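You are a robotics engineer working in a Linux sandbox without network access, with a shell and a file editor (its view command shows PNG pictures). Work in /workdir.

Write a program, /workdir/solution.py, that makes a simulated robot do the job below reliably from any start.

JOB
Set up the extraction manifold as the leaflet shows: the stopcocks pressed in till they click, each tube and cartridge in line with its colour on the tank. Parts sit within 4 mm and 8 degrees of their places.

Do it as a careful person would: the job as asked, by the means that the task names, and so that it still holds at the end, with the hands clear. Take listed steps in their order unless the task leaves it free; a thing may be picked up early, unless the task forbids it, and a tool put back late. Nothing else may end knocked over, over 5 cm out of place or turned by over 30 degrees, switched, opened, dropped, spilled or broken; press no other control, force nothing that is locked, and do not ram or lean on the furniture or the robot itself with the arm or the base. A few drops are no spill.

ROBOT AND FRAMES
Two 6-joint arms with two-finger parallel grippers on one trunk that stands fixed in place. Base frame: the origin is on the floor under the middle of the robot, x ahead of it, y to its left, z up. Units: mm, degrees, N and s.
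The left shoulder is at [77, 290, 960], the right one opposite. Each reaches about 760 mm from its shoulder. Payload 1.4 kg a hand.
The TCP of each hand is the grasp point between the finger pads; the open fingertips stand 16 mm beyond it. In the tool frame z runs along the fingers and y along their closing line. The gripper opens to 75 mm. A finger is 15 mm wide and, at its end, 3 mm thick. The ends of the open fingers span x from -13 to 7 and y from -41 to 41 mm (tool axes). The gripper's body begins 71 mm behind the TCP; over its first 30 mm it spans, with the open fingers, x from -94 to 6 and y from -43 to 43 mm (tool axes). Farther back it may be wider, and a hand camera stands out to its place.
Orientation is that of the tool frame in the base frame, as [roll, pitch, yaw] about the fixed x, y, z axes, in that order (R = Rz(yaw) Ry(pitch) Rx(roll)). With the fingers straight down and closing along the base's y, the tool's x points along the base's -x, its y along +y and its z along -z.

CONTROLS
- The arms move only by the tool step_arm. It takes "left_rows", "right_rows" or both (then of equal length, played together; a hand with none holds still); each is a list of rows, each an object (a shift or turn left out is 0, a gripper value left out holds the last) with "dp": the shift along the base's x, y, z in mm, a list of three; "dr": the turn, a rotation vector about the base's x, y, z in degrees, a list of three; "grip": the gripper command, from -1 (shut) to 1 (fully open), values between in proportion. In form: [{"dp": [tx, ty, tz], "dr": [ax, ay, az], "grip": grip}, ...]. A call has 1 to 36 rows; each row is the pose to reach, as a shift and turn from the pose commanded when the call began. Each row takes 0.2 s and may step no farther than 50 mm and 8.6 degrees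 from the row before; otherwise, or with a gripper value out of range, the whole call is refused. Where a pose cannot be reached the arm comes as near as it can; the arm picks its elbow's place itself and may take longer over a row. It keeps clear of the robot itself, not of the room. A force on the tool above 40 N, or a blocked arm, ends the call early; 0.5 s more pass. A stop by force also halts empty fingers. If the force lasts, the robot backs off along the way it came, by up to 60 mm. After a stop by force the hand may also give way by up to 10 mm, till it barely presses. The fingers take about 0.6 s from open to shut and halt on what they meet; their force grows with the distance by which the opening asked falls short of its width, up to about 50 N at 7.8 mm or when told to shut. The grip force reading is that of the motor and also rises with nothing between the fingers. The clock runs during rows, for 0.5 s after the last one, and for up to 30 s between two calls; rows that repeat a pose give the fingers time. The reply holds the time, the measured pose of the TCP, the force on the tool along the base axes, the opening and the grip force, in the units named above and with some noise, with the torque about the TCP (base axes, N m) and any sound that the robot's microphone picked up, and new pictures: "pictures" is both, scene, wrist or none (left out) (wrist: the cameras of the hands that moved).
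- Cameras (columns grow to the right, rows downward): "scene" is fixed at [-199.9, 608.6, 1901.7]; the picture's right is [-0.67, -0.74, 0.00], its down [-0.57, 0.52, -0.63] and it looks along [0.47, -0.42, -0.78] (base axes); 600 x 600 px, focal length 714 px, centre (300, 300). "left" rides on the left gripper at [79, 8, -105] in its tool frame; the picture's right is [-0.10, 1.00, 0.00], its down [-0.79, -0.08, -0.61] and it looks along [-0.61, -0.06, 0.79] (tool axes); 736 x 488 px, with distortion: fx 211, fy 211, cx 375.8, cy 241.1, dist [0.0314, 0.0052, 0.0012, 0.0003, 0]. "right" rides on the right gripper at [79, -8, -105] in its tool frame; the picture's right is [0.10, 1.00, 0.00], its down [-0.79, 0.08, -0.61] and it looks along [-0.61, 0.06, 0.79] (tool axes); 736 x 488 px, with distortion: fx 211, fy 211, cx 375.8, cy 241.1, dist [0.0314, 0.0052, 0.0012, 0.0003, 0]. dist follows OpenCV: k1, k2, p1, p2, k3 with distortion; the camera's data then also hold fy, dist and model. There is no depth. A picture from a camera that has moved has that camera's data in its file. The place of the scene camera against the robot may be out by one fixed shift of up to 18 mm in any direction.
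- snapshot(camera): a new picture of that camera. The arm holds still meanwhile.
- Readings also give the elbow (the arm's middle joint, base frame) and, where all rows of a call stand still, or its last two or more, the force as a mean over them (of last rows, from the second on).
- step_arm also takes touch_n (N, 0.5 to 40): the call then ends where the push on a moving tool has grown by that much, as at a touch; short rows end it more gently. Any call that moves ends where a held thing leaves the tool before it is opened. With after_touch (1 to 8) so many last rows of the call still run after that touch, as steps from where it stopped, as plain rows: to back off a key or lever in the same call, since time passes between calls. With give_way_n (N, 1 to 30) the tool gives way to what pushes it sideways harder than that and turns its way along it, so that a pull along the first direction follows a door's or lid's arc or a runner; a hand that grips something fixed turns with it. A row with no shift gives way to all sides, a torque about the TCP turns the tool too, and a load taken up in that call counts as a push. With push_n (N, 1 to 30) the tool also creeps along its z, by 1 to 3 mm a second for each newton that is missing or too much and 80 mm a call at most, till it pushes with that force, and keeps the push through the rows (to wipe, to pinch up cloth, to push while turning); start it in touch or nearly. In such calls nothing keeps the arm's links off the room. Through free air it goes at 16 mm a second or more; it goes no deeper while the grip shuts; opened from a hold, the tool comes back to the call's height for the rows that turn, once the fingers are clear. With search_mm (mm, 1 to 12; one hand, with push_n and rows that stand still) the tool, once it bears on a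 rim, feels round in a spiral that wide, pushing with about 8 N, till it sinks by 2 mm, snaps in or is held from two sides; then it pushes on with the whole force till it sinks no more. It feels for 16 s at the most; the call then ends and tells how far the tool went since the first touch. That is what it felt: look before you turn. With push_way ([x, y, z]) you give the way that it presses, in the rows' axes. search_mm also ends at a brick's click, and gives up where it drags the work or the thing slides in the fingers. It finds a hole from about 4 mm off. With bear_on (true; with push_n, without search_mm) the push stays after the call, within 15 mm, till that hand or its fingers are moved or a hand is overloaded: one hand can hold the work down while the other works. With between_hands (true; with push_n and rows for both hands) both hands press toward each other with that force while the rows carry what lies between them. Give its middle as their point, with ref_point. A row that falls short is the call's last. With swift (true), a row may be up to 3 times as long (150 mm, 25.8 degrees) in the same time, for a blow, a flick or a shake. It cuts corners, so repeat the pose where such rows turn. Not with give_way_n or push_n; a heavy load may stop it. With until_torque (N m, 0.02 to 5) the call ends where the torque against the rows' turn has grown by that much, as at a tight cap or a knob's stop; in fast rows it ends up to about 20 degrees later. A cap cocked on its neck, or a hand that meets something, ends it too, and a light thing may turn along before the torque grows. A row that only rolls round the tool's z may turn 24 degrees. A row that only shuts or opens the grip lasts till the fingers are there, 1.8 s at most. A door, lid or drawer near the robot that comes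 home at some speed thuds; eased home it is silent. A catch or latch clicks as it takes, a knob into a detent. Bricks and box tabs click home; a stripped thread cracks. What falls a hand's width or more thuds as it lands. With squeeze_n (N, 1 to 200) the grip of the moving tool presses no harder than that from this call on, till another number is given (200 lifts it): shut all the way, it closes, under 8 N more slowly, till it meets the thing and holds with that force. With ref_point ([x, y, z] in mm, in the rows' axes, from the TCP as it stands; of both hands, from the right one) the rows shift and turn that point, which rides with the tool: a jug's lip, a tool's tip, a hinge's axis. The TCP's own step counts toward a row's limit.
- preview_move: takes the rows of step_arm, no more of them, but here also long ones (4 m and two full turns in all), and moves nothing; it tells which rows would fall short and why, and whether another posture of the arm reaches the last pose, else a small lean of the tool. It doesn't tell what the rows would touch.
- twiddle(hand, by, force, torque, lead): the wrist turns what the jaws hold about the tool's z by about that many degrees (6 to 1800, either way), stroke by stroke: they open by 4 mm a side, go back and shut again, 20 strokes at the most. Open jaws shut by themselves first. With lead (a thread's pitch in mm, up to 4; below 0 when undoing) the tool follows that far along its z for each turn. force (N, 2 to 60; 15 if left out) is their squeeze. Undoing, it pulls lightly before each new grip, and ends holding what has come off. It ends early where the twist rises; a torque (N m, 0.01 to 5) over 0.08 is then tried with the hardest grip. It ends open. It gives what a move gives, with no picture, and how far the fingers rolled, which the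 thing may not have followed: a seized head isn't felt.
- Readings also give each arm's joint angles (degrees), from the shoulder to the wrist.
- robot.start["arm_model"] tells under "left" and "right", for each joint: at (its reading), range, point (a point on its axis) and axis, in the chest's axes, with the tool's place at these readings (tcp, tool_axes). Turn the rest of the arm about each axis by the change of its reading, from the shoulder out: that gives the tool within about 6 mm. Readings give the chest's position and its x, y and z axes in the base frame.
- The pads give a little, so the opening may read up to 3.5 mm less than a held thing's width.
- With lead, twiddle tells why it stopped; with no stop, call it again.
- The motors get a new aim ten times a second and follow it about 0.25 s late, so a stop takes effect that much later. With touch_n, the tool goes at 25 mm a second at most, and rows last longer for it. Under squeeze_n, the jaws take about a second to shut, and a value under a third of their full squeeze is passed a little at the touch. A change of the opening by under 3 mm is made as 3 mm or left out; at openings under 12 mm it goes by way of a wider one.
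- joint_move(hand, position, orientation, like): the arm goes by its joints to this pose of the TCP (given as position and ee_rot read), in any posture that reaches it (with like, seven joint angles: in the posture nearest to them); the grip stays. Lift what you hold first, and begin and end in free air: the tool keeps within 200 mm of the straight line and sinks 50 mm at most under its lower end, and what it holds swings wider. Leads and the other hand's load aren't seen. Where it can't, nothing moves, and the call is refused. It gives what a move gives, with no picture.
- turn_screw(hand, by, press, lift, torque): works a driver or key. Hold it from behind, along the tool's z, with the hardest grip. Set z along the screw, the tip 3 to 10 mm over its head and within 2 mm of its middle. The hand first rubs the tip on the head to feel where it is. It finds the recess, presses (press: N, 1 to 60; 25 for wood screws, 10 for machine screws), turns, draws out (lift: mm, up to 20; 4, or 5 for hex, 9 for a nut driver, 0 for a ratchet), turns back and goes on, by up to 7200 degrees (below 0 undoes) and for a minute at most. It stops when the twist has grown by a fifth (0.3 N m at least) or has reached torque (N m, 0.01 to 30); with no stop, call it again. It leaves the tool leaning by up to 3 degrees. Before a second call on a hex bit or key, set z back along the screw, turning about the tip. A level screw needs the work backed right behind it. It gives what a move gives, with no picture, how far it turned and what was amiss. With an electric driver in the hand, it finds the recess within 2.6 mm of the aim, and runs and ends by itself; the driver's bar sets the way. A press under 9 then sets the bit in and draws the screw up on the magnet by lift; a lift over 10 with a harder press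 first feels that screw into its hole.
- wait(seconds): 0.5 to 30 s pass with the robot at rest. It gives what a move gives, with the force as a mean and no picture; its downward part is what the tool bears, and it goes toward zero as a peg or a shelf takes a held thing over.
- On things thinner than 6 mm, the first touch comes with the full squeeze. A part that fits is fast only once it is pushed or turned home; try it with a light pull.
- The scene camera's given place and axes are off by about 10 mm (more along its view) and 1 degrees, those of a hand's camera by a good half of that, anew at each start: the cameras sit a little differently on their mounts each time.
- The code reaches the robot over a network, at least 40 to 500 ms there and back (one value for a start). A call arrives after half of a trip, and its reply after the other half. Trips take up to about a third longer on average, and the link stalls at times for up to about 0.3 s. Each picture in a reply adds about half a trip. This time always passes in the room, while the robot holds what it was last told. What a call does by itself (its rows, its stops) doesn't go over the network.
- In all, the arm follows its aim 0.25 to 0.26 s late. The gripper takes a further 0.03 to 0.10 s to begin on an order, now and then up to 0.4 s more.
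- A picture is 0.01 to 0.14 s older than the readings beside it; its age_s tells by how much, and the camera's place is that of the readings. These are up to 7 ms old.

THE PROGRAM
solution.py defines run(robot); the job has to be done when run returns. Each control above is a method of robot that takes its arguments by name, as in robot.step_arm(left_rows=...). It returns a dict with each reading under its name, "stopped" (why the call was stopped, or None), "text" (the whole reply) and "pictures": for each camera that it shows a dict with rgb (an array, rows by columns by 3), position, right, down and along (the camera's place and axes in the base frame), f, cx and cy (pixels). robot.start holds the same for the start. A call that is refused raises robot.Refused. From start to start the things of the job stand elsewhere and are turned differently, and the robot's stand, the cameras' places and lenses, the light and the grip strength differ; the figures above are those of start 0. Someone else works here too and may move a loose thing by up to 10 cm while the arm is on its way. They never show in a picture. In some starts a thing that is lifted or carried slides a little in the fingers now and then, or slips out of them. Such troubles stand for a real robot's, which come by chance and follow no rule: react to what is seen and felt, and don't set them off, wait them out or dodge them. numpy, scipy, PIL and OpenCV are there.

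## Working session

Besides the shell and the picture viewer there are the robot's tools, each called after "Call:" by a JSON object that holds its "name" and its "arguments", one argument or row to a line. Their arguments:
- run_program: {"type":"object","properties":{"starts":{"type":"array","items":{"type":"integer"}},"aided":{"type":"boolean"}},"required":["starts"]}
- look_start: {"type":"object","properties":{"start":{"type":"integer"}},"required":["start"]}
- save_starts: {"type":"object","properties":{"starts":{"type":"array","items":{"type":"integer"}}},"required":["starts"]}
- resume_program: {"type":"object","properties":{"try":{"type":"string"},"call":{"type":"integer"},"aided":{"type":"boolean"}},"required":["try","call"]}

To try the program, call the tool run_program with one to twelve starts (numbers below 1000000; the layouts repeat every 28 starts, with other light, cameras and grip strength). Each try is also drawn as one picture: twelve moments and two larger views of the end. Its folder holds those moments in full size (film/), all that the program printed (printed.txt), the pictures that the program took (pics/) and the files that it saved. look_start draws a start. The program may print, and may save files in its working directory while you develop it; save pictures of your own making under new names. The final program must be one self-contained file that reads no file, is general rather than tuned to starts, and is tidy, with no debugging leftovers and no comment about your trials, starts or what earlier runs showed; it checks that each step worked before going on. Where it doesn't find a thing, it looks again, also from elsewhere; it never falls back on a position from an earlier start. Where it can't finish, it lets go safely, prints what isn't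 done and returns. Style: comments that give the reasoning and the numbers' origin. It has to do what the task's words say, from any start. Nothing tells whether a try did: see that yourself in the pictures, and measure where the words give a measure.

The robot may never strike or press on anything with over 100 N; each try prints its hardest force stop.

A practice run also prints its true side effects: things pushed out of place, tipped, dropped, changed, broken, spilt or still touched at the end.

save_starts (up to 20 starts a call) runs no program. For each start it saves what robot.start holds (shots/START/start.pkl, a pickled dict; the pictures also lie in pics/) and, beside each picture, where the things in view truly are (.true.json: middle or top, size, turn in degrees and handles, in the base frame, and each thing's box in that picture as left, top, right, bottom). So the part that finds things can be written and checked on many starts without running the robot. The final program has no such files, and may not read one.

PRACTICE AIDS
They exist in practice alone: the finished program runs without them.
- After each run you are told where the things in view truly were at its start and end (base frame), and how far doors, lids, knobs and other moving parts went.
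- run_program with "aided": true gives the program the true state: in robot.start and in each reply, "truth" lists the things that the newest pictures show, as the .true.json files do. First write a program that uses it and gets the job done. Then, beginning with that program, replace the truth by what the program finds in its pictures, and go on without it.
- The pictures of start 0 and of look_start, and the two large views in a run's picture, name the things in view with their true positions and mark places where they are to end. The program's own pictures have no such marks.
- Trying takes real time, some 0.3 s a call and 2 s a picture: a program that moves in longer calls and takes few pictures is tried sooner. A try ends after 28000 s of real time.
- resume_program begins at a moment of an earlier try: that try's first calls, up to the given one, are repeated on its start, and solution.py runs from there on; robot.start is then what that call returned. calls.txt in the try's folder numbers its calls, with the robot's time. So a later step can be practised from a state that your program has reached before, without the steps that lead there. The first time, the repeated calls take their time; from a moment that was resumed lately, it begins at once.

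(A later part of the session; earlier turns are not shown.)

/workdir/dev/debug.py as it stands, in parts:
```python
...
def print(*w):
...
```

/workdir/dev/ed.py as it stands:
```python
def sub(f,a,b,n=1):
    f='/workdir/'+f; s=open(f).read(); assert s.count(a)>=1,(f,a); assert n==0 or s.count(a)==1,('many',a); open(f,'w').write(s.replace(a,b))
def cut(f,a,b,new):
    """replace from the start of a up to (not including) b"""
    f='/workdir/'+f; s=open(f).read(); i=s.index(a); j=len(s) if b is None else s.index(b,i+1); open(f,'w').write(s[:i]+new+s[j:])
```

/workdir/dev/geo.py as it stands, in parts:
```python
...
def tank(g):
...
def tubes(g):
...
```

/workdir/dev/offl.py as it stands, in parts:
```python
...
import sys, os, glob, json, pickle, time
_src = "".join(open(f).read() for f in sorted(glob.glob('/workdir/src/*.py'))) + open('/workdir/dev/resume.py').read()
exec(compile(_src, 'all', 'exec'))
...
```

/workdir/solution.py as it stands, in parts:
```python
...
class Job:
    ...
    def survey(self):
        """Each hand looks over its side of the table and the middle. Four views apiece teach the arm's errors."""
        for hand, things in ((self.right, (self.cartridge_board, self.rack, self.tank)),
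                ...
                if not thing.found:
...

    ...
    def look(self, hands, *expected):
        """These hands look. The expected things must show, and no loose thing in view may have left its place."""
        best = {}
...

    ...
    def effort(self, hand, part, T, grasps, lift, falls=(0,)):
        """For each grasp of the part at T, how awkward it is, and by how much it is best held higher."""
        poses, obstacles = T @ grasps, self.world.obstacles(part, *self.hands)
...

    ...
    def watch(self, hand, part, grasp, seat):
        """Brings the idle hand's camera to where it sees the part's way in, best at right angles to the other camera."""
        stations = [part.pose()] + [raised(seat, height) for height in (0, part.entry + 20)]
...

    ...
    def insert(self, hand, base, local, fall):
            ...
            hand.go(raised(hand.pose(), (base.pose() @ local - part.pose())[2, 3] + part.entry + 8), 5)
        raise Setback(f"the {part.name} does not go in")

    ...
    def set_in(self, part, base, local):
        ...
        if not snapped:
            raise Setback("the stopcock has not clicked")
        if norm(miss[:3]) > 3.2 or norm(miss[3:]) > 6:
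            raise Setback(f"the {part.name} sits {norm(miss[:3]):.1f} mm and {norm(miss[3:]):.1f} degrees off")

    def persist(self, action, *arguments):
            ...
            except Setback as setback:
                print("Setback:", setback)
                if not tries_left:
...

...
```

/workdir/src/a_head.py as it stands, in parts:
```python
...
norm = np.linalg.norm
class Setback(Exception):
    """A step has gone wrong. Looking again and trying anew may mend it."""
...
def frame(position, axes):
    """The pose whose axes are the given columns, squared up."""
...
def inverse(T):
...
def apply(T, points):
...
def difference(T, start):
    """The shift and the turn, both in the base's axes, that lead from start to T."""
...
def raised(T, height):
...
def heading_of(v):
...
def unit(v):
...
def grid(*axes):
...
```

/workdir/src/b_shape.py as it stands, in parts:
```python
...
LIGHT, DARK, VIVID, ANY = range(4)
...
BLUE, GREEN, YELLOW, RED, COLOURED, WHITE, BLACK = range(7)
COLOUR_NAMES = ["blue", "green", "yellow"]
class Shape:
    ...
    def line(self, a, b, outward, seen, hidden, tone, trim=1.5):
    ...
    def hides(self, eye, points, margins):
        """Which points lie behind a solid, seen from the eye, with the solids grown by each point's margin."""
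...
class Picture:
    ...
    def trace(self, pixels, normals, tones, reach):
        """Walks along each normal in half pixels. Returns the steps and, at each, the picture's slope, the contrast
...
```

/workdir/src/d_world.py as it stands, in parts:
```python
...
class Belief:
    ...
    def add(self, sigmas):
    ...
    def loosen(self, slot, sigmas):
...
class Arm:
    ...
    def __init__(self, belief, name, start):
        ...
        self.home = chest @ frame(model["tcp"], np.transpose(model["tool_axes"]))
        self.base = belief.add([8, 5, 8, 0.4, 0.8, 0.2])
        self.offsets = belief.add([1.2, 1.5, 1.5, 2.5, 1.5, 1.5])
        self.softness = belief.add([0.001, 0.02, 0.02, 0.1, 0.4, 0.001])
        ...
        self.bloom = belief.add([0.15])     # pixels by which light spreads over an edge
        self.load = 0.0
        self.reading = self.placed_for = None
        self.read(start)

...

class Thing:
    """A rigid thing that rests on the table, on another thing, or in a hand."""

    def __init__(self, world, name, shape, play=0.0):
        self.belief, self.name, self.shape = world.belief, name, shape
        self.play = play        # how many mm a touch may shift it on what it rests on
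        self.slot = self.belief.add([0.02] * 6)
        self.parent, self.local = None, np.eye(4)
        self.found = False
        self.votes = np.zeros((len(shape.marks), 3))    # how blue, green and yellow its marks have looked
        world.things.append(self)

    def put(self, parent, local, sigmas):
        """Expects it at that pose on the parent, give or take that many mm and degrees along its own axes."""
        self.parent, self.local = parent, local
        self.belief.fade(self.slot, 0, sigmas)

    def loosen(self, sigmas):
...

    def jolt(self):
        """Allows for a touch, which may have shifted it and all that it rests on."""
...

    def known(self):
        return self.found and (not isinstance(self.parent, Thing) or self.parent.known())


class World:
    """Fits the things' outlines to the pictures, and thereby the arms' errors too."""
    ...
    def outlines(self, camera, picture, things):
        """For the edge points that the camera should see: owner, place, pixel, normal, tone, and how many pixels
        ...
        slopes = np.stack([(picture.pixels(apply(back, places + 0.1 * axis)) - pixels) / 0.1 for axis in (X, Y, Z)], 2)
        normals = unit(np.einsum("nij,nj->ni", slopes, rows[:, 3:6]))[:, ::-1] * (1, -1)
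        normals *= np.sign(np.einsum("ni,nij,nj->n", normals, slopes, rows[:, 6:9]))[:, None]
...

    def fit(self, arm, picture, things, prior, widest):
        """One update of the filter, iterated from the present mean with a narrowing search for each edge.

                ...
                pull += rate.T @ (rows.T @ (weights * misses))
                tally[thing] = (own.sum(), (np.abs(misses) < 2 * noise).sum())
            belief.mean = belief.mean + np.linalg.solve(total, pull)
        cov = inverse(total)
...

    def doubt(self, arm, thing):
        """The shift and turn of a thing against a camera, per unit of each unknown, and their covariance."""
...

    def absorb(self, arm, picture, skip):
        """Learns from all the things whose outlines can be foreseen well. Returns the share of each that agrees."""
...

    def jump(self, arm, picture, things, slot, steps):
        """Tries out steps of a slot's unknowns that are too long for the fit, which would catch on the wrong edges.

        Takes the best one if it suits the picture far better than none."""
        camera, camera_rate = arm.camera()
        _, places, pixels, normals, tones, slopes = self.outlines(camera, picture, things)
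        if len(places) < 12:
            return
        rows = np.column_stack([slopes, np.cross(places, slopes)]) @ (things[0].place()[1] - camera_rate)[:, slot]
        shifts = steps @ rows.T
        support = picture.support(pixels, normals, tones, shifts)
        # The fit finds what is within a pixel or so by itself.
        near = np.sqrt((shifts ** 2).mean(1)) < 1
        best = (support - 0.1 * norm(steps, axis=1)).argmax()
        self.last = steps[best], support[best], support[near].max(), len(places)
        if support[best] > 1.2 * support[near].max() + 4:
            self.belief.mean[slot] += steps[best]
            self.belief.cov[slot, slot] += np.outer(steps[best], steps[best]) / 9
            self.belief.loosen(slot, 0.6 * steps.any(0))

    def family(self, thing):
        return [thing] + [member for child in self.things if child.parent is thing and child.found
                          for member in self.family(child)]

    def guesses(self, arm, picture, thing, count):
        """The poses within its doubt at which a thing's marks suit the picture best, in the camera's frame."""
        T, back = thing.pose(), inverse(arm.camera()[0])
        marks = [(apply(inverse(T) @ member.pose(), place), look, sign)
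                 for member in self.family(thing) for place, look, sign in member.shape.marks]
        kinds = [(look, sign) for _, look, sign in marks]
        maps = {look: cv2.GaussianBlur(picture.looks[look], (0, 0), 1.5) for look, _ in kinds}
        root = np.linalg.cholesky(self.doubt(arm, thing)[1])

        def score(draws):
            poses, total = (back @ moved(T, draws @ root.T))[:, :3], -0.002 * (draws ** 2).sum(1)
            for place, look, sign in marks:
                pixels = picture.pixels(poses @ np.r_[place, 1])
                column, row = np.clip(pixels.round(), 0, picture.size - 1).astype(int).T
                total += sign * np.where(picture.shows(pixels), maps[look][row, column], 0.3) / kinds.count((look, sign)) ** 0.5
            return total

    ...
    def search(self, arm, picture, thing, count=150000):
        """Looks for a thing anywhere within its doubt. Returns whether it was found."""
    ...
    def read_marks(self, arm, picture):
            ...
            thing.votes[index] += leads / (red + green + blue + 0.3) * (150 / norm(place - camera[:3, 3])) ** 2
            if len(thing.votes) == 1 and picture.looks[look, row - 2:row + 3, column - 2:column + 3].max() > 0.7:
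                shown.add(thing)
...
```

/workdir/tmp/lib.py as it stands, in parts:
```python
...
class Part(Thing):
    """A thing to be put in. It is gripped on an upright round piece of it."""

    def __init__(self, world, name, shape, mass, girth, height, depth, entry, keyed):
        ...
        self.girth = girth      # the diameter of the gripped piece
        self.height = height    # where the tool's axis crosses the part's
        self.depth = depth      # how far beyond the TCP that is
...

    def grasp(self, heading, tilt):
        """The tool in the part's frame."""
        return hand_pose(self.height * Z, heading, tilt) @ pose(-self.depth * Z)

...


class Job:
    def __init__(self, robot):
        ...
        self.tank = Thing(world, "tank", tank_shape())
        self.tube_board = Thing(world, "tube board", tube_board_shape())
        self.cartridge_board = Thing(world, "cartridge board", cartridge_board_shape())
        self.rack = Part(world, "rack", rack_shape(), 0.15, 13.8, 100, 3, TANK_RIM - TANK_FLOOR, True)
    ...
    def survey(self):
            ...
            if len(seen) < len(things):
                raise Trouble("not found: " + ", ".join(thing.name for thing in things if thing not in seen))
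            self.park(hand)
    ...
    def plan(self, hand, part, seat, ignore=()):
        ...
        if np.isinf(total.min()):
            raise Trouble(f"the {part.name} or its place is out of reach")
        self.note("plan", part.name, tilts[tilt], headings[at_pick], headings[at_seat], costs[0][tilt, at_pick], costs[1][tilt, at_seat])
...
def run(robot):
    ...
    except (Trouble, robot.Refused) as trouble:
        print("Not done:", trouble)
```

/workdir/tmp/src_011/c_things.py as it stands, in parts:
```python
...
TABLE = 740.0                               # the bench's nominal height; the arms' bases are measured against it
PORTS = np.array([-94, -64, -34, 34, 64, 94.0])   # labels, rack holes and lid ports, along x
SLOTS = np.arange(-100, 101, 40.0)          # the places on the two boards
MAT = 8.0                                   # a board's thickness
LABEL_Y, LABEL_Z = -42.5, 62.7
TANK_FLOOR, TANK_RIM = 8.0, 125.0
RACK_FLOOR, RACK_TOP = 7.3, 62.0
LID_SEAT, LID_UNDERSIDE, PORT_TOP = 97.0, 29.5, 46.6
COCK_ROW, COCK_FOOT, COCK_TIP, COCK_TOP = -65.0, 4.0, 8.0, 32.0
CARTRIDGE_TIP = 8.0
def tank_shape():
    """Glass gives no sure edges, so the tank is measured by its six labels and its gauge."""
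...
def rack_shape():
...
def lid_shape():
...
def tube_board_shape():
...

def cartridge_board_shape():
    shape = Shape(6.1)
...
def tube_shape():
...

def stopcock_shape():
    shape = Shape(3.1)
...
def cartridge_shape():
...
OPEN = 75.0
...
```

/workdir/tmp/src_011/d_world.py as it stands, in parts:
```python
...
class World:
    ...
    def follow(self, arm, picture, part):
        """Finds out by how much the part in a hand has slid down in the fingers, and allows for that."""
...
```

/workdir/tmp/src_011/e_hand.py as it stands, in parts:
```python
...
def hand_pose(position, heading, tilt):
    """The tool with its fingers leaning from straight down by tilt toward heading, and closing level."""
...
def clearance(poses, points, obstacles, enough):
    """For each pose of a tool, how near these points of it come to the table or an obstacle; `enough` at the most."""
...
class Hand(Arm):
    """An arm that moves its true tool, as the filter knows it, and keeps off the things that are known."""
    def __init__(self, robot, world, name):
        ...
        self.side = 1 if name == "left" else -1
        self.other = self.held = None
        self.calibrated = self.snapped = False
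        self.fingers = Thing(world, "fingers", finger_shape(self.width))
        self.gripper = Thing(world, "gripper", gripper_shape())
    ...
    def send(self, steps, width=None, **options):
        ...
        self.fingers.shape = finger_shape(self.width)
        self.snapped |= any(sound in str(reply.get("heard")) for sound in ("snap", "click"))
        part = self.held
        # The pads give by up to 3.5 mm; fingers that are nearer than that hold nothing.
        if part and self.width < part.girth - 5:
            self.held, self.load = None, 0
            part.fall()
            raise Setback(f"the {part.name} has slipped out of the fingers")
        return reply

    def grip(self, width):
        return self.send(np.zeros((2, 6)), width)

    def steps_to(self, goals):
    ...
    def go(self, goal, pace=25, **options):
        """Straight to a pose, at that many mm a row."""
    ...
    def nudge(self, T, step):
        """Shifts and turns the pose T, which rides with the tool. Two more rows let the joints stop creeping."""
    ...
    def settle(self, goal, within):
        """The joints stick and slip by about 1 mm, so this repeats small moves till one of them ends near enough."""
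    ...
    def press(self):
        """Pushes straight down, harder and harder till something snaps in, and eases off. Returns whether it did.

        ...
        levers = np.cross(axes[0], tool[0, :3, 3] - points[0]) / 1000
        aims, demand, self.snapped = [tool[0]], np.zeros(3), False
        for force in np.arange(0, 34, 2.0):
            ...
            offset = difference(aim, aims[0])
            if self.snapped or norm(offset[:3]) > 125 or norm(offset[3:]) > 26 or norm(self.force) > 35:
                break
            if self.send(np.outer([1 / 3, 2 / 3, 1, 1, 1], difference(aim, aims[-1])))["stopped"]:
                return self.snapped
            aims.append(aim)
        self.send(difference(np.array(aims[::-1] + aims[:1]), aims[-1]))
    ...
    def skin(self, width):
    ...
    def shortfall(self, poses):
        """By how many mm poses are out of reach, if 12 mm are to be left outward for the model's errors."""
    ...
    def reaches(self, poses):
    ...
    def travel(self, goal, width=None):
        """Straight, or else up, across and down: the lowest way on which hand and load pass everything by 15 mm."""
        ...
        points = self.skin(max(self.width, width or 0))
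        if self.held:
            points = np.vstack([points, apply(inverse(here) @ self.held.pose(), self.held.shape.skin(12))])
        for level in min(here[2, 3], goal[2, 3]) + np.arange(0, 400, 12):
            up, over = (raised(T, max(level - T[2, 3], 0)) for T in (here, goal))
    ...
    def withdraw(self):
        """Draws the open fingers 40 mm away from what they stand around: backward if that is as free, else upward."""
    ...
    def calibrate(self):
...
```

```bash
cd /workdir && cat > tmp/e1.py <<'EOF'
import sys; sys.path.insert(0,'/workdir/dev')
from ed import *
D='src/d_world.py'
sub(D,'self.base = belief.add([8, 5, 8, 0.4, 0.8, 0.2])','self.base = belief.add([8, 5, 8, 0.4, 1, 0.2])')
sub(D,'self.offsets = belief.add([1.2, 1.5, 1.5, 2.5, 1.5, 1.5])','self.offsets = belief.add([1.2, 1.2, 1.2, 2.6, 1.8, 3])')
cut(D,'class Thing:','    def put(','''class Thing:
    """A rigid thing that rests on the table, on another thing, or in a hand."""

    def __init__(self, world, name, shape, play=0.0):
        self.belief, self.name, self.shape = world.belief, name, shape
        self.play = play        # how many mm a touch may shift it on what it rests on
        self.slot = self.belief.add([0.02] * 6)
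        self.parent, self.local = None, np.eye(4)
        self.found = False
        self.whereabouts = []   # while it is not found: where it may be, as arguments of put
        self.small = len(shape.marks) == 1              # mostly white or clear, and told by its one coloured piece
        self.votes = np.zeros((len(shape.marks), 3))    # how blue, green and yellow its marks have looked
        world.things.append(self)

''')
sub(D,'''                tally[thing] = (own.sum(), (np.abs(misses) < 2 * noise).sum())
''','''                telling = (tones[own] == VIVID) | (not thing.small)
                tally[thing] = (telling.sum(), (np.abs(misses) < 2 * noise)[telling].sum())
''')
cut(D,'    def absorb(','    def family(','''    def jump(self, arm, picture, things, slot, steps):
        """Tries out steps of a slot's unknowns that are too long for the fit, which would catch on the wrong edges.

        Takes the best one if it suits the picture far better than staying. Returns whether it did."""
        camera, camera_rate = arm.camera()
        _, places, pixels, normals, tones, slopes = self.outlines(camera, picture, things)
        if len(places) < 15:
            return False
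        rows = np.column_stack([slopes, np.cross(places, slopes)]) @ (things[0].place()[1] - camera_rate)[:, slot]
        shifts = steps @ rows.T
        support = picture.support(pixels, normals, tones, shifts)
        best = (support - 0.1 * norm(steps, axis=1)).argmax()
        # What is within a pixel, the fit finds by itself.
        if support[best] < 1.2 * support[(shifts ** 2).mean(1) < 1].max() + 4:
            return False
        self.belief.mean[slot] += steps[best]
        self.belief.cov[slot, slot] += np.outer(steps[best], steps[best]) / 9
        self.belief.loosen(slot, 0.6 * steps.any(0))
        return True

    def absorb(self, arm, picture, skip):
        """Learns from all the things whose outlines can be foreseen well. Returns the share of each that agrees."""
        eye, shares = arm.camera()[0][:3, 3], {}
        things = [thing for thing in self.things if thing.known() and thing is not skip and
                  np.sqrt(np.trace(self.doubt(arm, thing)[1][:3, :3])) < 0.04 * norm(thing.pose()[:3, 3] - eye)]
        # After a long move the arm may be up to 6 mm from where it is thought to be.
        self.jump(arm, picture, [thing for thing in things if not isinstance(thing.parent, Arm)], arm.rest,
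                  grid(*[np.arange(-6, 7.0)] * 3, [0], [0], [0]))
        # A held part may have slid down in the fingers, or swung between them on touching something.
        for part in things:
            if isinstance(part.parent, Arm) and part is part.parent.held:
                steps = grid(np.arange(-4, 25), np.arange(-4, 5), np.arange(-18, 19)) @ part.slips()
                for _ in range(3):
                    if not self.jump(arm, picture, [part], part.slot, steps):
                        break
        prior = self.belief.mean
        while True:
            self.belief.mean = prior
            cov, tally = self.fit(arm, picture, things, prior, 8)
            shares.update({thing: agree / due for thing, (due, agree) in tally.items() if due >= 10})
            # What has been moved would only mislead: fit again without it.
            astray = [thing for thing in things if shares.get(thing, 1) < 0.35]
            if not astray:
                self.belief.cov = cov
                return shares
            things = [thing for thing in things if thing not in astray]

''')
sub(D,"if len(thing.votes) == 1 and picture.looks[look, row - 2:row + 3, column - 2:column + 3].max() > 0.7:",
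      "if thing.small and picture.looks[look if look == RED else thing.colour(),\n                                             row - 2:row + 3, column - 2:column + 3].max() > 0.7:")
sub(D,'''    def known(self):''','''    def colour(self, mark=0):
        return self.votes[mark].argmax()

    def known(self):''')
sub(D,"        self.load = 0.0\n        self.reading","        self.held, self.load = None, 0.0\n        self.reading")

H='src/e_hand.py'
sub(H,"        self.other = self.held = None\n        self.calibrated = self.snapped = False\n","        self.other, self.calibrated = None, False\n")
cut(H,'        self.snapped |= any(','    def grip(','''        part = self.held
        # The pads give by up to 3.5 mm; fingers that are nearer than that hold nothing.
        if part and self.width < part.girth - 5:
            self.held, self.load = None, 0
            part.lose()
            raise Setback(f"the {part.name} has slipped out of the fingers")
        if part and any(sound in str(reply.get("heard")) for sound in ("snap", "click")):
            part.clicked = True
        return reply

''')
sub(H,"till something snaps in, and eases off. Returns whether it did.","till the held part clicks in, and eases off.")
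sub(H,"aims, demand, self.snapped = [tool[0]], np.zeros(3), False","aims, demand = [tool[0]], np.zeros(3)")
sub(H,"if self.snapped or norm","if self.held.clicked or norm")
sub(H,"                return self.snapped\n","                return\n")
sub(H,"        return self.snapped\n","")
sub(H,'''        if self.held:
            self.world.follow(self, picture, self.held)
''','''        if self.held:
            self.held.slacken(0.3)
''')
EOF
python tmp/e1.py && cat > src/f_job.py <<'EOF'
# ---------------------------------------------------------------- the job

class Seat:
    """A place for a part, on a base or (with none) on the table."""

    def __init__(self, base, local, entry, falls=(0,)):
        self.base, self.local = base, local
        self.entry = entry      # how far above it the part first meets what takes it
        self.falls = falls      # how far above it the part may be let go

    def pose(self):
        return self.base.pose() @ self.local if self.base else self.local


class Part(Thing):
    """A thing to be put in. It is gripped on an upright round piece of it."""

    def __init__(self, world, name, shape, girth, height, depth, play=0.2, mass=0.0, keyed=False):
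        super().__init__(world, name, shape, play)
        self.girth = girth      # the diameter of the gripped piece
        self.height = height    # where the tool's axis crosses the part's
        self.depth = depth      # how far beyond the TCP that is
        self.mass = mass
        self.keyed = keyed      # whether its turn about its own axis matters
        self.home = self.seat = None    # where it was taken from, and where it is to go
        self.fall = 0           # how far above its seat it is to be let go
        self.clicked = False

    def grasp(self, heading, tilt):
        """The tool in the part's frame."""
        return hand_pose(self.height * Z, heading, tilt) @ pose(-self.depth * Z)

    def slips(self):
        """Its steps in the fingers, in its own axes: a mm down, a mm forward, a degree about the closing line."""
        tool = inverse(self.pose()) @ self.parent.pose()
        across, down = tool[:3, 1], -self.pose()[2, :3]
        return np.array([np.r_[down, 0, 0, 0], np.r_[np.cross(down, across), 0, 0, 0],
                         np.r_[np.cross(apply(tool, self.depth * Z), np.radians(across)), across]])

    def slacken(self, swing):
        """Allows for a small slip in the fingers, and for a swing by that many degrees."""
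        slips = self.slips() * np.array([[1], [0.2], [swing]])
        self.belief.cov[self.slot, self.slot] += slips.T @ slips
        self.loosen([0.15, 0.15, 0.1, 0.15, 0.15, 0.2 * self.keyed])

    def lose(self):
        """It may have dropped into its seat or back to where it was, or else be on the table nearby."""
        T = self.pose()
        near = [seat for seat in (self.seat, self.home) if seat and norm((seat.pose() - T)[:2, 3]) < 30]
        if self.small:
            self.whereabouts = [(seat.base, seat.local, [0.5, 0.5, 2, 1, 1, 10 * self.keyed + 0.02]) for seat in near]
        else:
            level = pose(np.r_[T[:2, 3], TABLE + MAT / 2], heading_of(T[:3, 0]) * Z)
            self.whereabouts = [(seat.base, seat.local, [12, 12, 8, 4, 3, 8]) for seat in near if seat.base]
            self.whereabouts.append((None, level, [55, 55, 4, 1, 1, 20]))
        self.put(None, T, [0.02] * 6)
        self.found = False


# Where a hand looks from, as x, y and z from a spot on the table, heading and tilt; y and heading count outward.
VIEWS = [(-80, 0, 220, 0, 25), (-70, 100, 180, 15, 15), (-80, -170, 200, -30, 30), (-10, -40, 190, 15, 40),
         (-110, -50, 280, 0, 15), (-110, -150, 280, 0, 30), (-110, 120, 260, 0, 30), (10, 30, 260, 0, 25)]


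class Job:
    def __init__(self, robot):
        world = self.world = World()
        self.left, self.right = self.hands = [Hand(robot, world, name) for name in ("left", "right")]
        self.left.other, self.right.other = self.right, self.left
        self.tank = Thing(world, "tank", tank_shape(), 0.4)
        self.tube_board = Thing(world, "tube board", tube_board_shape(), 0.1)
        self.cartridge_board = Thing(world, "cartridge board", cartridge_board_shape(), 0.1)
        self.rack = Part(world, "rack", rack_shape(), 13.8, 100, 3, 0.8, 0.15, True)
        self.lid = Part(world, "lid", lid_shape(), 23.8, 55, 0, 1.0, 0.25, True)
        self.tubes = [Part(world, "tube", tube_shape(), 16, 92, 6) for _ in SLOTS]
        self.stopcocks = [Part(world, "stopcock", stopcock_shape(), 12.4, 26, 7, keyed=True) for _ in SLOTS]
        self.cartridges = [Part(world, "cartridge", cartridge_shape(), 19, 63, 5) for _ in SLOTS]
        for parts, board, y, z in ((self.tubes, self.tube_board, 0, 0), (self.cartridges, self.cartridge_board, 0, 0),
                                   (self.stopcocks, self.cartridge_board, COCK_ROW, COCK_FOOT)):
            for part, x in zip(parts, SLOTS):
                part.home, part.found = Seat(board, pose((x, y, MAT + z)), 40), True
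                part.put(board, part.home.local, [0.3, 0.3, 0.2, 0.3, 0.3, 2 if part.keyed else 0.02])
        # The things lie across the bench, the tank in the middle; the search reaches 160 mm and 40 degrees each way.
        for thing, y, z in ((self.tank, 0, 0), (self.tube_board, 300, 0), (self.lid, 300, MAT),
                            (self.cartridge_board, -300, 0), (self.rack, -300, MAT)):
            thing.whereabouts = [(None, pose((510, y, TABLE + z), -90 * Z), [80, 80, 0.2, 0.05, 0.05, 20])]
        # The leaflet's order. Each row is filled from its far end, so that the hand never reaches over what stands.
        # Next to the tank's end walls the fingers have no room at full depth; there a tube slides the last bit.
        self.steps = [([self.rack], None, Seat(self.tank, pose(TANK_FLOOR * Z), TANK_RIM - TANK_FLOOR))]
        self.steps += [(self.tubes[::-1], port, Seat(self.rack, pose((PORTS[port], 0, RACK_FLOOR)), RACK_TOP - RACK_FLOOR, (0, 6, 12)))
                       for port in reversed(range(6))]
        self.steps += [([self.lid], None, Seat(self.tank, pose(LID_SEAT * Z), LID_UNDERSIDE))]
        self.steps += [([stopcock], None, Seat(self.lid, pose((x, 0, PORT_TOP - COCK_TIP)), COCK_TIP))
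                       for x, stopcock in zip(PORTS, self.stopcocks[::-1])]
        self.steps += [(self.cartridges, port, Seat(stopcock, pose((COCK_TOP - CARTRIDGE_TIP) * Z), CARTRIDGE_TIP))
                       for port, stopcock in enumerate(self.stopcocks[::-1])]

    # ------------------------------------------------------------ finding

    def sight(self, hand, picture, shares, thing):
        """Whether the picture shows the thing: where it is thought to be, near there, or at one of its whereabouts."""
        if thing.found:
            return shares.get(thing, 0) > 0.6 or not thing.small and self.world.search(hand, picture, thing)
        for place in thing.whereabouts:
            thing.put(*place)
            if self.world.search(hand, picture, thing):
                return True
        return False

    def find(self, hand, things, spot, least=2):
        """Looks over the table round a spot from one place after another, till each thing has shown twice."""
        sightings = dict.fromkeys(things, 0)
        for count, (x, y, z, heading, tilt) in enumerate(VIEWS):
            if count >= least and min(sightings.values()) >= 2:
                break
            view = hand_pose((spot[0] + x, spot[1] + hand.side * y, TABLE + z), hand.side * heading, tilt)[None]
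            if hand.reaches(view)[0] and clearance(view, hand.skin(OPEN), self.world.obstacles(hand), 25)[0] >= 25:
                hand.travel(view[0], OPEN)
                if not hand.calibrated:
                    hand.calibrate()
                if hand.calibrated:
                    picture, shares = hand.look()
                    for thing in things:
                        sightings[thing] += self.sight(hand, picture, shares, thing)
        missing = [thing for thing in things if sightings[thing] < 2]
        for thing in missing:
            thing.found = False
        if missing:
            raise Setback("not found: " + ", ".join(thing.name for thing in missing))

    def survey(self):
        """Each hand looks over its side of the table and the middle. Four views apiece teach the arm's errors."""
        for hand, things in ((self.right, (self.cartridge_board, self.rack, self.tank)),
                             (self.left, (self.tube_board, self.lid, self.tank))):
            self.find(hand, things, (510, 300 * hand.side), 4)
            self.park(hand)

    def find_lost(self):
        for thing in self.world.things:
            if not thing.found:
                spot = thing.pose()[:2, 3]
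                hand = min(self.hands, key=lambda hand: (hand.held is not None, -hand.side * spot[1]))
                self.park(hand.other)
                self.find(hand, [thing], spot)

    def look(self, hands, *expected):
        """These hands look. The expected things must show, and no loose thing in view may have left its place."""
        best = {}
        for hand in hands:
            for thing, share in hand.look()[1].items():
                best[thing] = max(share, best.get(thing, 0))
        loose = [thing for thing in (self.tank, self.rack, self.lid) if thing.parent is None and thing in best]
        # A thing that bears others is borne out by them too.
        gone = [thing for thing in loose if max(best.get(member, 0) for member in self.world.family(thing)) < 0.25]
        gone += [thing for thing in expected if best.get(thing, 0) < 0.35]
        if gone:
            gone[0].lose()
            raise Setback(f"the {gone[0].name} is not where it should be")

    def park(self, hand):
        hand.travel(hand_pose((400, 330 * hand.side, 1000), 0, 30))

    # ------------------------------------------------------------ planning

    def effort(self, hand, part, T, grasps, lift, falls=(0,)):
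        """For each grasp of the part at T, how awkward it is, and by how much it is best held higher."""
        poses, obstacles = T @ grasps, self.world.obstacles(part, *self.hands)
        reached = hand.reaches(poses)
        reached[reached] = hand.reaches(raised(poses[reached], lift))
        # On its way the part has to pass over the tank's rim; up there the reach may be used to the full.
        strain = hand.shortfall(raised(poses[reached], max(lift, TABLE + TANK_RIM + 15 - T[2, 3])))
        costs = np.full((len(falls), len(poses)), np.inf)
        for cost, fall in zip(costs, falls):
            room = clearance(raised(poses[reached], fall), hand.skin(part.girth + 6), obstacles, 7)
            cost[reached] = 0.3 * (7 - room) ** 2 + 0.4 * fall + (strain / 5) ** 2
        # Near its shoulder, pointing away from it and downward, the arm is steadiest and presses best.
        outward = poses[:, :3, 3] - hand.points[0]
        askew = (heading_of(poses[:, :3, 2]) - heading_of(outward) + 180) % 360 - 180
        posture = (norm(outward, axis=1) / 250) ** 2 + (askew / 30) ** 2 + 5 * (1 + poses[:, 2, 2])
        return costs.min(0) + posture, np.array(falls)[costs.argmin(0)]

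    def plan(self, part, seat):
        """Chooses the hand, the grasp, and the fall into the seat: in reach at both ends and clear of all around.

        A round part may arrive turned by any angle, so its frame is turned to make the same grasp hold at both ends."""
        headings, tilts = np.arange(-20, 201, 10.0), np.arange(20, 76, 5.0)
        grasps = part.grasp(*grid(tilts, headings).T[::-1])
        spins = headings[:, None] - headings
        plans = []
        for hand in self.hands:
            lift = max(seat.pose()[2, 3] + seat.entry - part.pose()[2, 3], 0) + 25
            at_pick = self.effort(hand, part, part.pose(), grasps, lift)[0].reshape(len(tilts), -1, 1)
            if np.isfinite(at_pick).any():
                at_seat, falls = (v.reshape(len(tilts), 1, -1) for v in
                                  self.effort(hand, part, seat.pose(), grasps, seat.entry + 25, seat.falls))
                total = at_pick + at_seat + np.where(part.keyed & (spins != 0), np.inf, 0)
                t, p, s = np.unravel_index(total.argmin(), total.shape)
                plans.append((total.min(), hand, part.grasp(headings[s], tilts[t]), spins[p, s], falls[t, 0, s]))
        if not plans or np.isinf(min(plan[0] for plan in plans)):
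            raise Setback(f"the {part.name} or its place is out of reach")
        _, hand, grasp, spin, part.fall = min(plans, key=lambda plan: plan[0])
        return hand, grasp, pose(degrees=spin * Z)

    def watch(self, hand, part, grasp, seat):
        """Brings the idle hand's camera to where it sees the part's way in, best at right angles to the other camera."""
        stations = [part.pose()] + [raised(seat.pose(), height) for height in (0, seat.entry + 20)]
        busy = [(shape, T @ grasp) for T in stations for shape in (hand.other.fingers.shape, hand.other.gripper.shape)]
        standing = self.world.obstacles(part, *self.hands)
        place = apply(seat.pose(), (seat.entry + 5) * Z)
        # The place is to lie beside and below the fingers, which fill the middle of the picture.
        distances, sideways, headings, tilts = grid((160, 200, 250, 310), (-0.9, 0, 0.9), range(-60, 16, 15), (20, 35, 50)).T
        spots = distances[:, None] * unit(np.outer(sideways, X) - 0.35 * Y + Z)
        poses = hand_pose((0, 0, 0), hand.side * headings, tilts)
        poses[:, :3, 3] = place - np.einsum("nij,nj->ni", poses[:, :3, :3], apply(hand.lens, spots))
        cameras = poses @ hand.lens
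        eyes = cameras[:, :3, 3]
        other_sight = unit((place - (seat.pose() @ grasp @ hand.other.lens)[:3, 3])[:2])
        costs = distances / 60 + 3 * (unit((place - eyes)[:, :2]) @ other_sight) ** 2
        for shape, T in standing + busy[-2:]:
            costs += 3 * shape.hides(apply(inverse(T), place), apply(inverse(T), eyes), np.zeros(len(eyes)))
        if seat.base is self.tank:
            # The glass does not show, so the labels have to: inside the picture, and from the front.
            labels = apply(inverse(cameras) @ self.tank.pose(), grid(PORTS, [LABEL_Y], [LABEL_Z]))
            facing = (unit(labels) * (inverse(cameras) @ self.tank.pose())[:, None, :3, 1]).sum(2)
            costs -= 8 * ((np.abs(labels[..., :2]) < labels[..., 2:] * (1.5, 0.95)).all(2) * facing.clip(0, 0.7)).mean(1)
        # The hand keeps short of the leaflet behind the tank, above the tank's rim, and to its own side.
        x, y, z = poses[:, :3, 3].T
        free = hand.reaches(poses) & (x < place[0] + 30) & (hand.side * (y - place[1]) > 50) & (z > TABLE + TANK_RIM + 20)
        obstacles = standing + busy + [(part.shape, T) for T in stations]
        costs[~free] = np.inf
        costs[free] += 30 - clearance(poses[free], hand.skin(hand.width), obstacles, 30)
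        if free.any():
            hand.travel(poses[costs.argmin()])
        else:
            self.park(hand)

    # ------------------------------------------------------------ handling a part

    def pick(self, hand, part, grasp, spin):
        hand.travel(raised(part.pose() @ spin @ grasp, 38), part.girth + 14)
        self.look([hand], part)
        hand.settle(raised(part.pose() @ spin @ grasp, 30), 1.5)
        hand.go(raised(part.pose() @ spin @ grasp, 1), 6)
        self.look([hand], part)
        hand.settle(part.pose() @ spin @ grasp, 0.8)
        hand.grip(0)
        if abs(hand.width - part.girth + 1) > 3:
            hand.grip(part.girth + 14)
            hand.withdraw()
            part.lose()
            raise Setback(f"the fingers have missed the {part.name}")
        base, T = part.parent, part.pose() @ spin
        if base is not part.seat.base:
            part.home = Seat(base, inverse(base.pose()) @ T if base else T, 40)
        part.jolt()
        part.put(hand, inverse(hand.pose()) @ T, [0.8, 0.8, 1, 1.5, 1.5, 2 if part.keyed else 0.02])
        hand.held, hand.load = part, part.mass
        hand.look()

    def carry(self, hand, seat):
        part = hand.held
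        hand.go(raised(hand.pose(), 45), 6)
        hand.look()
        hand.travel(raised(seat.pose(), seat.entry + 15) @ inverse(part.pose()) @ hand.pose())

    def lower(self, hand, T, entry, end):
        """Lowers the held part to that height over T, steering it as it goes, unless it comes to bear first."""
        part, lag, height = hand.held, 0, np.inf
        # A joint that sticks makes up for it at the next step; a lag that lasts is a push, of some 3 N at 6 mm.
        while lag < (6 if height < entry + 3 else 10):
            step = difference(T, part.pose())
            height = -step[2]
            if height < end + 0.7:
                break
            # Short steps where it enters and where it lands: each one also takes out some of the miss sideways.
            stride = min(2.5 if height > entry - 5 else np.clip(height - end - 4, 2.5, 12), height - end + 0.3)
            hand.nudge(part.pose(), np.r_[0.7 * step[:2], -stride, 0.4 * step[3:]])
            lag = max(0, 0.85 * lag + part.pose()[2, 3] - T[2, 3] - height + stride)
        if lag > 3:
            hand.send([np.r_[(lag - 2) * Z, 0, 0, 0]] * 3)
            part.slacken(3)

    def insert(self, hand, seat, fall):
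        """Lines the held part up over a seat and lowers it. Where it lands on the rim, it goes up and aims anew."""
        part = hand.held
        for attempt in range(6):
            for _ in range(5):
                self.look([hand, hand.other])
                step = difference(raised(seat.pose(), seat.entry + 8), part.pose())
                if norm(step[:2]) < 1.5 and abs(step[2]) < 3 and norm(step[3:]) < 1.5:
                    break
                hand.nudge(part.pose(), step)
            # Later attempts feel round in a spiral, in case the pictures mislead the same way each time.
            aside = apply(pose(degrees=137 * attempt * Z), 0.35 * max(attempt - 1, 0) * X)
            self.lower(hand, pose(aside) @ seat.pose(), seat.entry, fall + 3)
            if seat.base:
                seat.base.jolt()
            self.look([hand, hand.other])
            miss = difference(part.pose(), seat.pose())
            # A tip that is as low as that, and over the hole, is in it. Beside the hole it would be 4 mm off or more.
            if miss[2] < fall + 5.5 and norm(miss[:2]) < 3.2 and norm(miss[3:]) < 6:
                self.lower(hand, seat.pose(), seat.entry, fall + 0.8)
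                return
            hand.go(raised(hand.pose(), seat.entry + 8 - miss[2]), 5)
        raise Setback(f"the {part.name} does not go in")

    def release(self, hand, seat):
        part = hand.held
        hand.held, hand.load = None, 0
        hand.grip(part.girth + 7)
        part.put(seat.base, seat.local, [2 * part.play, 2 * part.play, 1, 0.5, 0.5, 1.5 if part.keyed else 0.02])
        part.jolt()
        hand.withdraw()

    def put_back(self, hand):
        home = hand.held.home
        self.carry(hand, home)
        self.insert(hand, home, 0)
        self.release(hand, home)

    # ------------------------------------------------------------ the steps

    def choose(self, parts, port, seat):
        """The part for a seat: the one on its way there, or else the first free one most like the port's label."""
        for part in parts:
            if part.seat is seat:
                return part
        colour = self.tank.colour(port or 0)
        part = max((part for part in parts if not part.seat),
                   key=lambda part: part.colour() == colour or unit(part.votes[0])[colour] - 1)
        part.seat = seat
        return part

    def flaw(self, part):
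        """What is amiss with a part, if anything. The limits leave a fifth of the job's own for the pictures' errors."""
        if not part.found or part.parent is not part.seat.base:
            return "is not in its place"
        miss = difference(part.pose(), part.seat.pose())
        if norm(miss[:3]) > 3.2 or norm(miss[3:]) > 6.4:
            return f"sits {norm(miss[:3]):.1f} mm and {norm(miss[3:]):.1f} degrees off"
        if part in self.stopcocks and not part.clicked:
            return "has not clicked"

    def set_in(self, parts, port, seat):
        """One try at a step, from whatever state the last one has left."""
        self.find_lost()
        part = self.choose(parts, port, seat)
        if not self.flaw(part):
            return
        standing = part in self.stopcocks and part.parent is seat.base
        if isinstance(part.parent, Hand):
            hand = part.parent
            self.watch(hand.other, part, inverse(part.pose()) @ hand.pose(), seat)
        else:
            hand, grasp, spin = self.plan(part, seat)
            self.watch(hand.other, part, grasp, seat)
            self.pick(hand, part, grasp, spin)
        if port is not None and part.colour() != self.tank.colour(port):
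            self.put_back(hand)
            part.seat = None
            raise Setback(f"seen from near, the {part.name} is {COLOUR_NAMES[part.colour()]}, unlike its label")
        if not standing:
            self.carry(hand, seat)
            self.insert(hand, seat, part.fall)
        if part in self.stopcocks:
            hand.press()
        self.release(hand, seat)
        self.look([hand, hand.other], part)
        if self.flaw(part):
            raise Setback(f"the {part.name} {self.flaw(part)}")

    def persist(self, action, *arguments):
        for tries_left in reversed(range(6)):
            try:
                return action(*arguments)
            except Setback as setback:
                print("Setback:", setback)
                if not tries_left:
                    raise

    def assemble(self):
        self.persist(self.survey)
        for step in self.steps:
            self.persist(self.set_in, *step)

    def finish(self):
        for hand in self.hands:
            if hand.held:
                self.put_back(hand)
            self.park(hand)


def run(robot):
    job = Job(robot)
    try:
        job.assemble()
    except (Setback, robot.Refused) as trouble:
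        print("Not done:", trouble)
    job.finish()
EOF
grep -n "def search" -A22 src/d_world.py >/dev/null; sed -n 1,8p runs/011_start8/log.txt | cut -c1-200; for r in 0 2 3 5 6 7 9 10; do echo "== $r"; grep '\* search\|look' runs/011_start$r/log.txt | head -15 | cut -c1-130 | grep look; done
```

```text
1     step r 9 [161.6 147.3 -39.6] [  0.4 -25.6   0.3]  -> [429.6, -298.3, 960.9] F [-1.6, -0.2, -1.4] w 74.9 0.0 
3   look r jump [0. 0. 0.] finge 0.99 
3 * search r cartridge board True [ 441.6 -253.4  740. ] -94.9
3 * search r rack True [ 550.9 -263.3  748. ] -95.0
3 * search r tank True [514.1  79.1 740. ] -79.4
4     step r 5 [  11.3 -107.6  -39.3] [ -1.8   9.8 -14.7]  -> [441.6, -407.7, 924.3] F [-3.3, 2.5, -1.4] w 74.9 0.1 
5   look r jump [-0.   0.1 -0.1] finge 0.99 cartrB 0.28 rack 0.33 stopc 0.08 cartr 0.09 
6     step r 11 [ -5.6 274.5  17.1] [  1.7 -14.6  45.1]  -> [438.1, -133.2, 939.0] F [-2.9, -1.8, -1.5] w 74.9 0.0 
== 0
3   look r jump [0. 0. 0.] finge 1.00 
5   look r jump [ 1.2 -0.1 -0.4] finge 1.00 cartrB 0.98 rack 0.85 stopc 0.67 cartr 0.86 
7   look r jump [-1.9 -2.4 -0.2] finge 0.66 tank 0.99 cartrB 0.84 rack 0.93 cartr 0.81 
9   look r jump [0.4 0.2 0.4] finge 0.79 cartrB 1.00 rack 0.91 cartr 0.93 
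13   look l jump [0. 0. 0.] finge 1.00 
15   look l jump [-1.1 -0.2 -0.3] finge 1.00 tank 0.94 tube B 0.87 lid 0.92 tube 0.88 
17   look l jump [-1.2 -0.2  0.2] finge 0.69 tank 0.91 tube B 0.93 cartrB 0.94 rack 0.82 tube 0.97 stopc 0.45 cartr 0.72 
19   look l jump [-0.8 -0.6 -0.8] finge 0.91 tank 1.00 tube B 0.97 lid 1.00 tube 0.90 
24   look r jump [ 1.7 -0.4 -0.2] tank 0.85 rack 0.79 
== 2
3   look r jump [0. 0. 0.] finge 0.99 
5   look r jump [-2.4  0.9 -0.5] finge 0.99 cartrB 1.00 rack 0.88 cartr 0.94 
7   look r jump [-0.9  1.5 -0.1] finge 0.91 tank 0.95 cartrB 0.97 rack 0.92 cartr 0.85 
9   look r jump [0.3 0.1 0.4] finge 0.96 cartrB 1.00 rack 0.94 
13   look l jump [0. 0. 0.] finge 0.99 
16   look l jump [-4.3 -0.5  0.1] finge 0.90 tank 0.99 tube B 0.92 lid 0.96 tube 0.91 
19   look l jump [-1.  -2.2 -1.5] finge 1.00 tank 0.99 tube B 1.00 cartrB 1.00 rack 0.92 tube 0.91 stopc 0.55 cartr 0.75 
22   look l jump [-0.1 -2.  -0.3] finge 0.94 tank 1.00 tube B 0.96 lid 1.00 tube 0.89 
26   look r jump [-0.1  0.1  0.9] cartrB 1.00 rack 0.83 stopc 0.82 cartr 0.86 
== 3
3   look r jump [0. 0. 0.] finge 0.96 
5   look r jump [-1.8  1.   0.2] finge 1.00 cartrB 0.98 rack 0.89 stopc 0.77 cartr 0.85 
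8   look r jump [-1.6  0.4 -1.1] finge 0.96 tank 0.92 cartrB 0.97 rack 0.95 cartr 0.83 
11   look r jump [0.5 0.2 0.4] finge 0.91 cartrB 1.00 rack 0.93 
15   look l jump [0. 0. 0.] finge 0.99 
17   look l jump [-0.   0.1 -0.1] finge 1.00 tank 0.99 tube B 0.97 lid 0.90 tube 0.91 
19   look l jump [-0.7 -0.2  0.7] finge 0.93 tank 0.98 tube B 1.00 cartrB 0.93 rack 0.75 tube 0.97 stopc 0.56 cartr 0.70 
21   look l jump [-0.1 -1.1 -0.9] finge 0.94 tank 1.00 tube B 1.00 lid 1.00 tube 0.93 
25   look r jump [ 0.8 -0.4 -0.7] cartrB 0.91 rack 0.80 stopc 0.64 cartr 0.81 
== 5
3   look r jump [0. 0. 0.] finge 1.00 
5   look r jump [-1.2  0.4  0. ] finge 1.00 cartrB 0.96 rack 0.88 stopc 0.63 cartr 0.88 
7   look r jump [-1.6 -3.1 -0.9] finge 0.53 tank 0.99 cartrB 0.98 rack 0.94 stopc 0.78 cartr 0.84 
9   look r jump [-0.   0.8 -0.8] finge 0.93 cartrB 1.00 rack 0.89 cartr 0.88 
13   look l jump [0. 0. 0.] finge 0.97 
15   look l jump [-0.9  0.7  0.4] finge 0.86 tube B 0.98 lid 0.85 tube 0.87 
17   look l jump [-1.1 -0.2  0.5] finge 1.00 tank 0.86 tube B 0.93 cartrB 0.90 tube 0.91 stopc 0.55 cartr 0.61 
19   look l jump [ 0.1 -1.2  0.2] finge 0.96 tube B 1.00 lid 1.00 tube 0.91 
23   look r jump [ 1.1 -0.8 -0.8] cartrB 1.00 rack 0.90 
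== 6
3   look r jump [0. 0. 0.] finge 0.99 
5   look r jump [-5.5  0.5  0.8] finge 1.00 cartrB 0.99 rack 0.88 stopc 0.71 cartr 0.88 
7   look r jump [ 1.9  1.4 -0.6] finge 0.89 tank 0.96 cartrB 0.84 rack 0.93 cartr 0.86 
9   look r jump [ 0.8  0.6 -0.4] finge 0.96 cartrB 0.96 rack 0.92 cartr 0.88 
13   look l jump [0. 0. 0.] finge 0.99 
15   look l jump [-1.4 -0.3 -0.1] finge 0.99 tank 0.99 tube B 0.63 tube 0.93 
17   look l jump [-0.7 -1.9  0.4] finge 0.49 tank 0.99 tube B 1.00 cartrB 0.92 rack 0.92 tube 1.00 stopc 0.54 cartr 0.74 
== 7
3   look r jump [0. 0. 0.] finge 1.00 
5   look r jump [ 0.5 -0.7 -0.2] finge 1.00 cartrB 0.94 rack 0.85 stopc 0.71 cartr 0.86 
7   look r jump [-1.3  0.3 -0.7] finge 0.89 tank 0.98 cartrB 0.85 rack 0.98 cartr 0.85 
9   look r jump [ 0.3 -1.  -0.6] finge 0.93 tank 0.79 cartrB 1.00 rack 0.93 cartr 0.83 
13   look l jump [0. 0. 0.] finge 1.00 
15   look l jump [-3.3  0.5  1. ] finge 1.00 tank 0.98 tube B 1.00 lid 0.90 tube 0.90 
17   look l jump [ 1.  -1.   0.1] finge 1.00 tank 0.96 tube B 1.00 cartrB 0.92 rack 0.70 tube 0.99 stopc 0.58 cartr 0.67 
19   look l jump [-0.6 -0.3 -0.6] finge 0.96 tank 0.96 tube B 1.00 tube 0.90 
23   look r jump [ 1.  -1.3 -0.5] rack 0.95 
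== 9
3   look r jump [0. 0. 0.] finge 1.00 
5   look r jump [-1.7  0.2 -0.2] finge 0.99 cartrB 1.00 rack 0.86 stopc 1.00 cartr 0.91 
7   look r jump [ 0.   2.3 -1.3] finge 0.81 cartrB 0.81 rack 0.85 cartr 0.88 
9   look r jump [-0.6  0.9 -0.3] finge 0.90 cartrB 1.00 rack 0.90 
13   look l jump [0. 0. 0.] finge 1.00 
15   look l jump [-2.   0.6 -0.2] finge 0.96 tank 1.00 tube B 1.00 lid 0.93 tube 0.94 
17   look l jump [-0.2 -0.  -0.4] finge 1.00 tank 0.99 tube B 1.00 cartrB 0.95 rack 0.88 lid 1.00 tube 0.97 stopc 0.52 cartr 0.78 
== 10
3   look r jump [0. 0. 0.] finge 0.96 
5   look r jump [ 0.1  0.1 -0.3] finge 0.99 cartrB 0.92 rack 0.92 stopc 0.68 cartr 0.81 
7   look r jump [-1.8 -0.  -0.1] finge 0.50 tank 0.96 cartrB 0.97 rack 0.91 stopc 1.00 cartr 0.78 
9   look r jump [ 0.1 -0.1 -0.9] finge 0.96 cartrB 1.00 rack 0.86 cartr 0.89 
13   look l jump [0. 0. 0.] finge 0.99 
15   look l jump [0.1 0.4 0.7] finge 1.00 tank 1.00 tube B 0.98 lid 0.97 tube 0.91 
17   look l jump [-0.3  1.5  0.7] finge 0.99 tank 0.93 tube B 1.00 lid 1.00 tube 0.92 stopc 0.63 cartr 0.58 
19   look l jump [-0.7 -1.5 -0.7] finge 0.91 tank 0.94 tube B 1.00 lid 0.89 tube 0.90 
23   look r jump [ 1.7 -1.1 -1. ] rack 0.66 
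```

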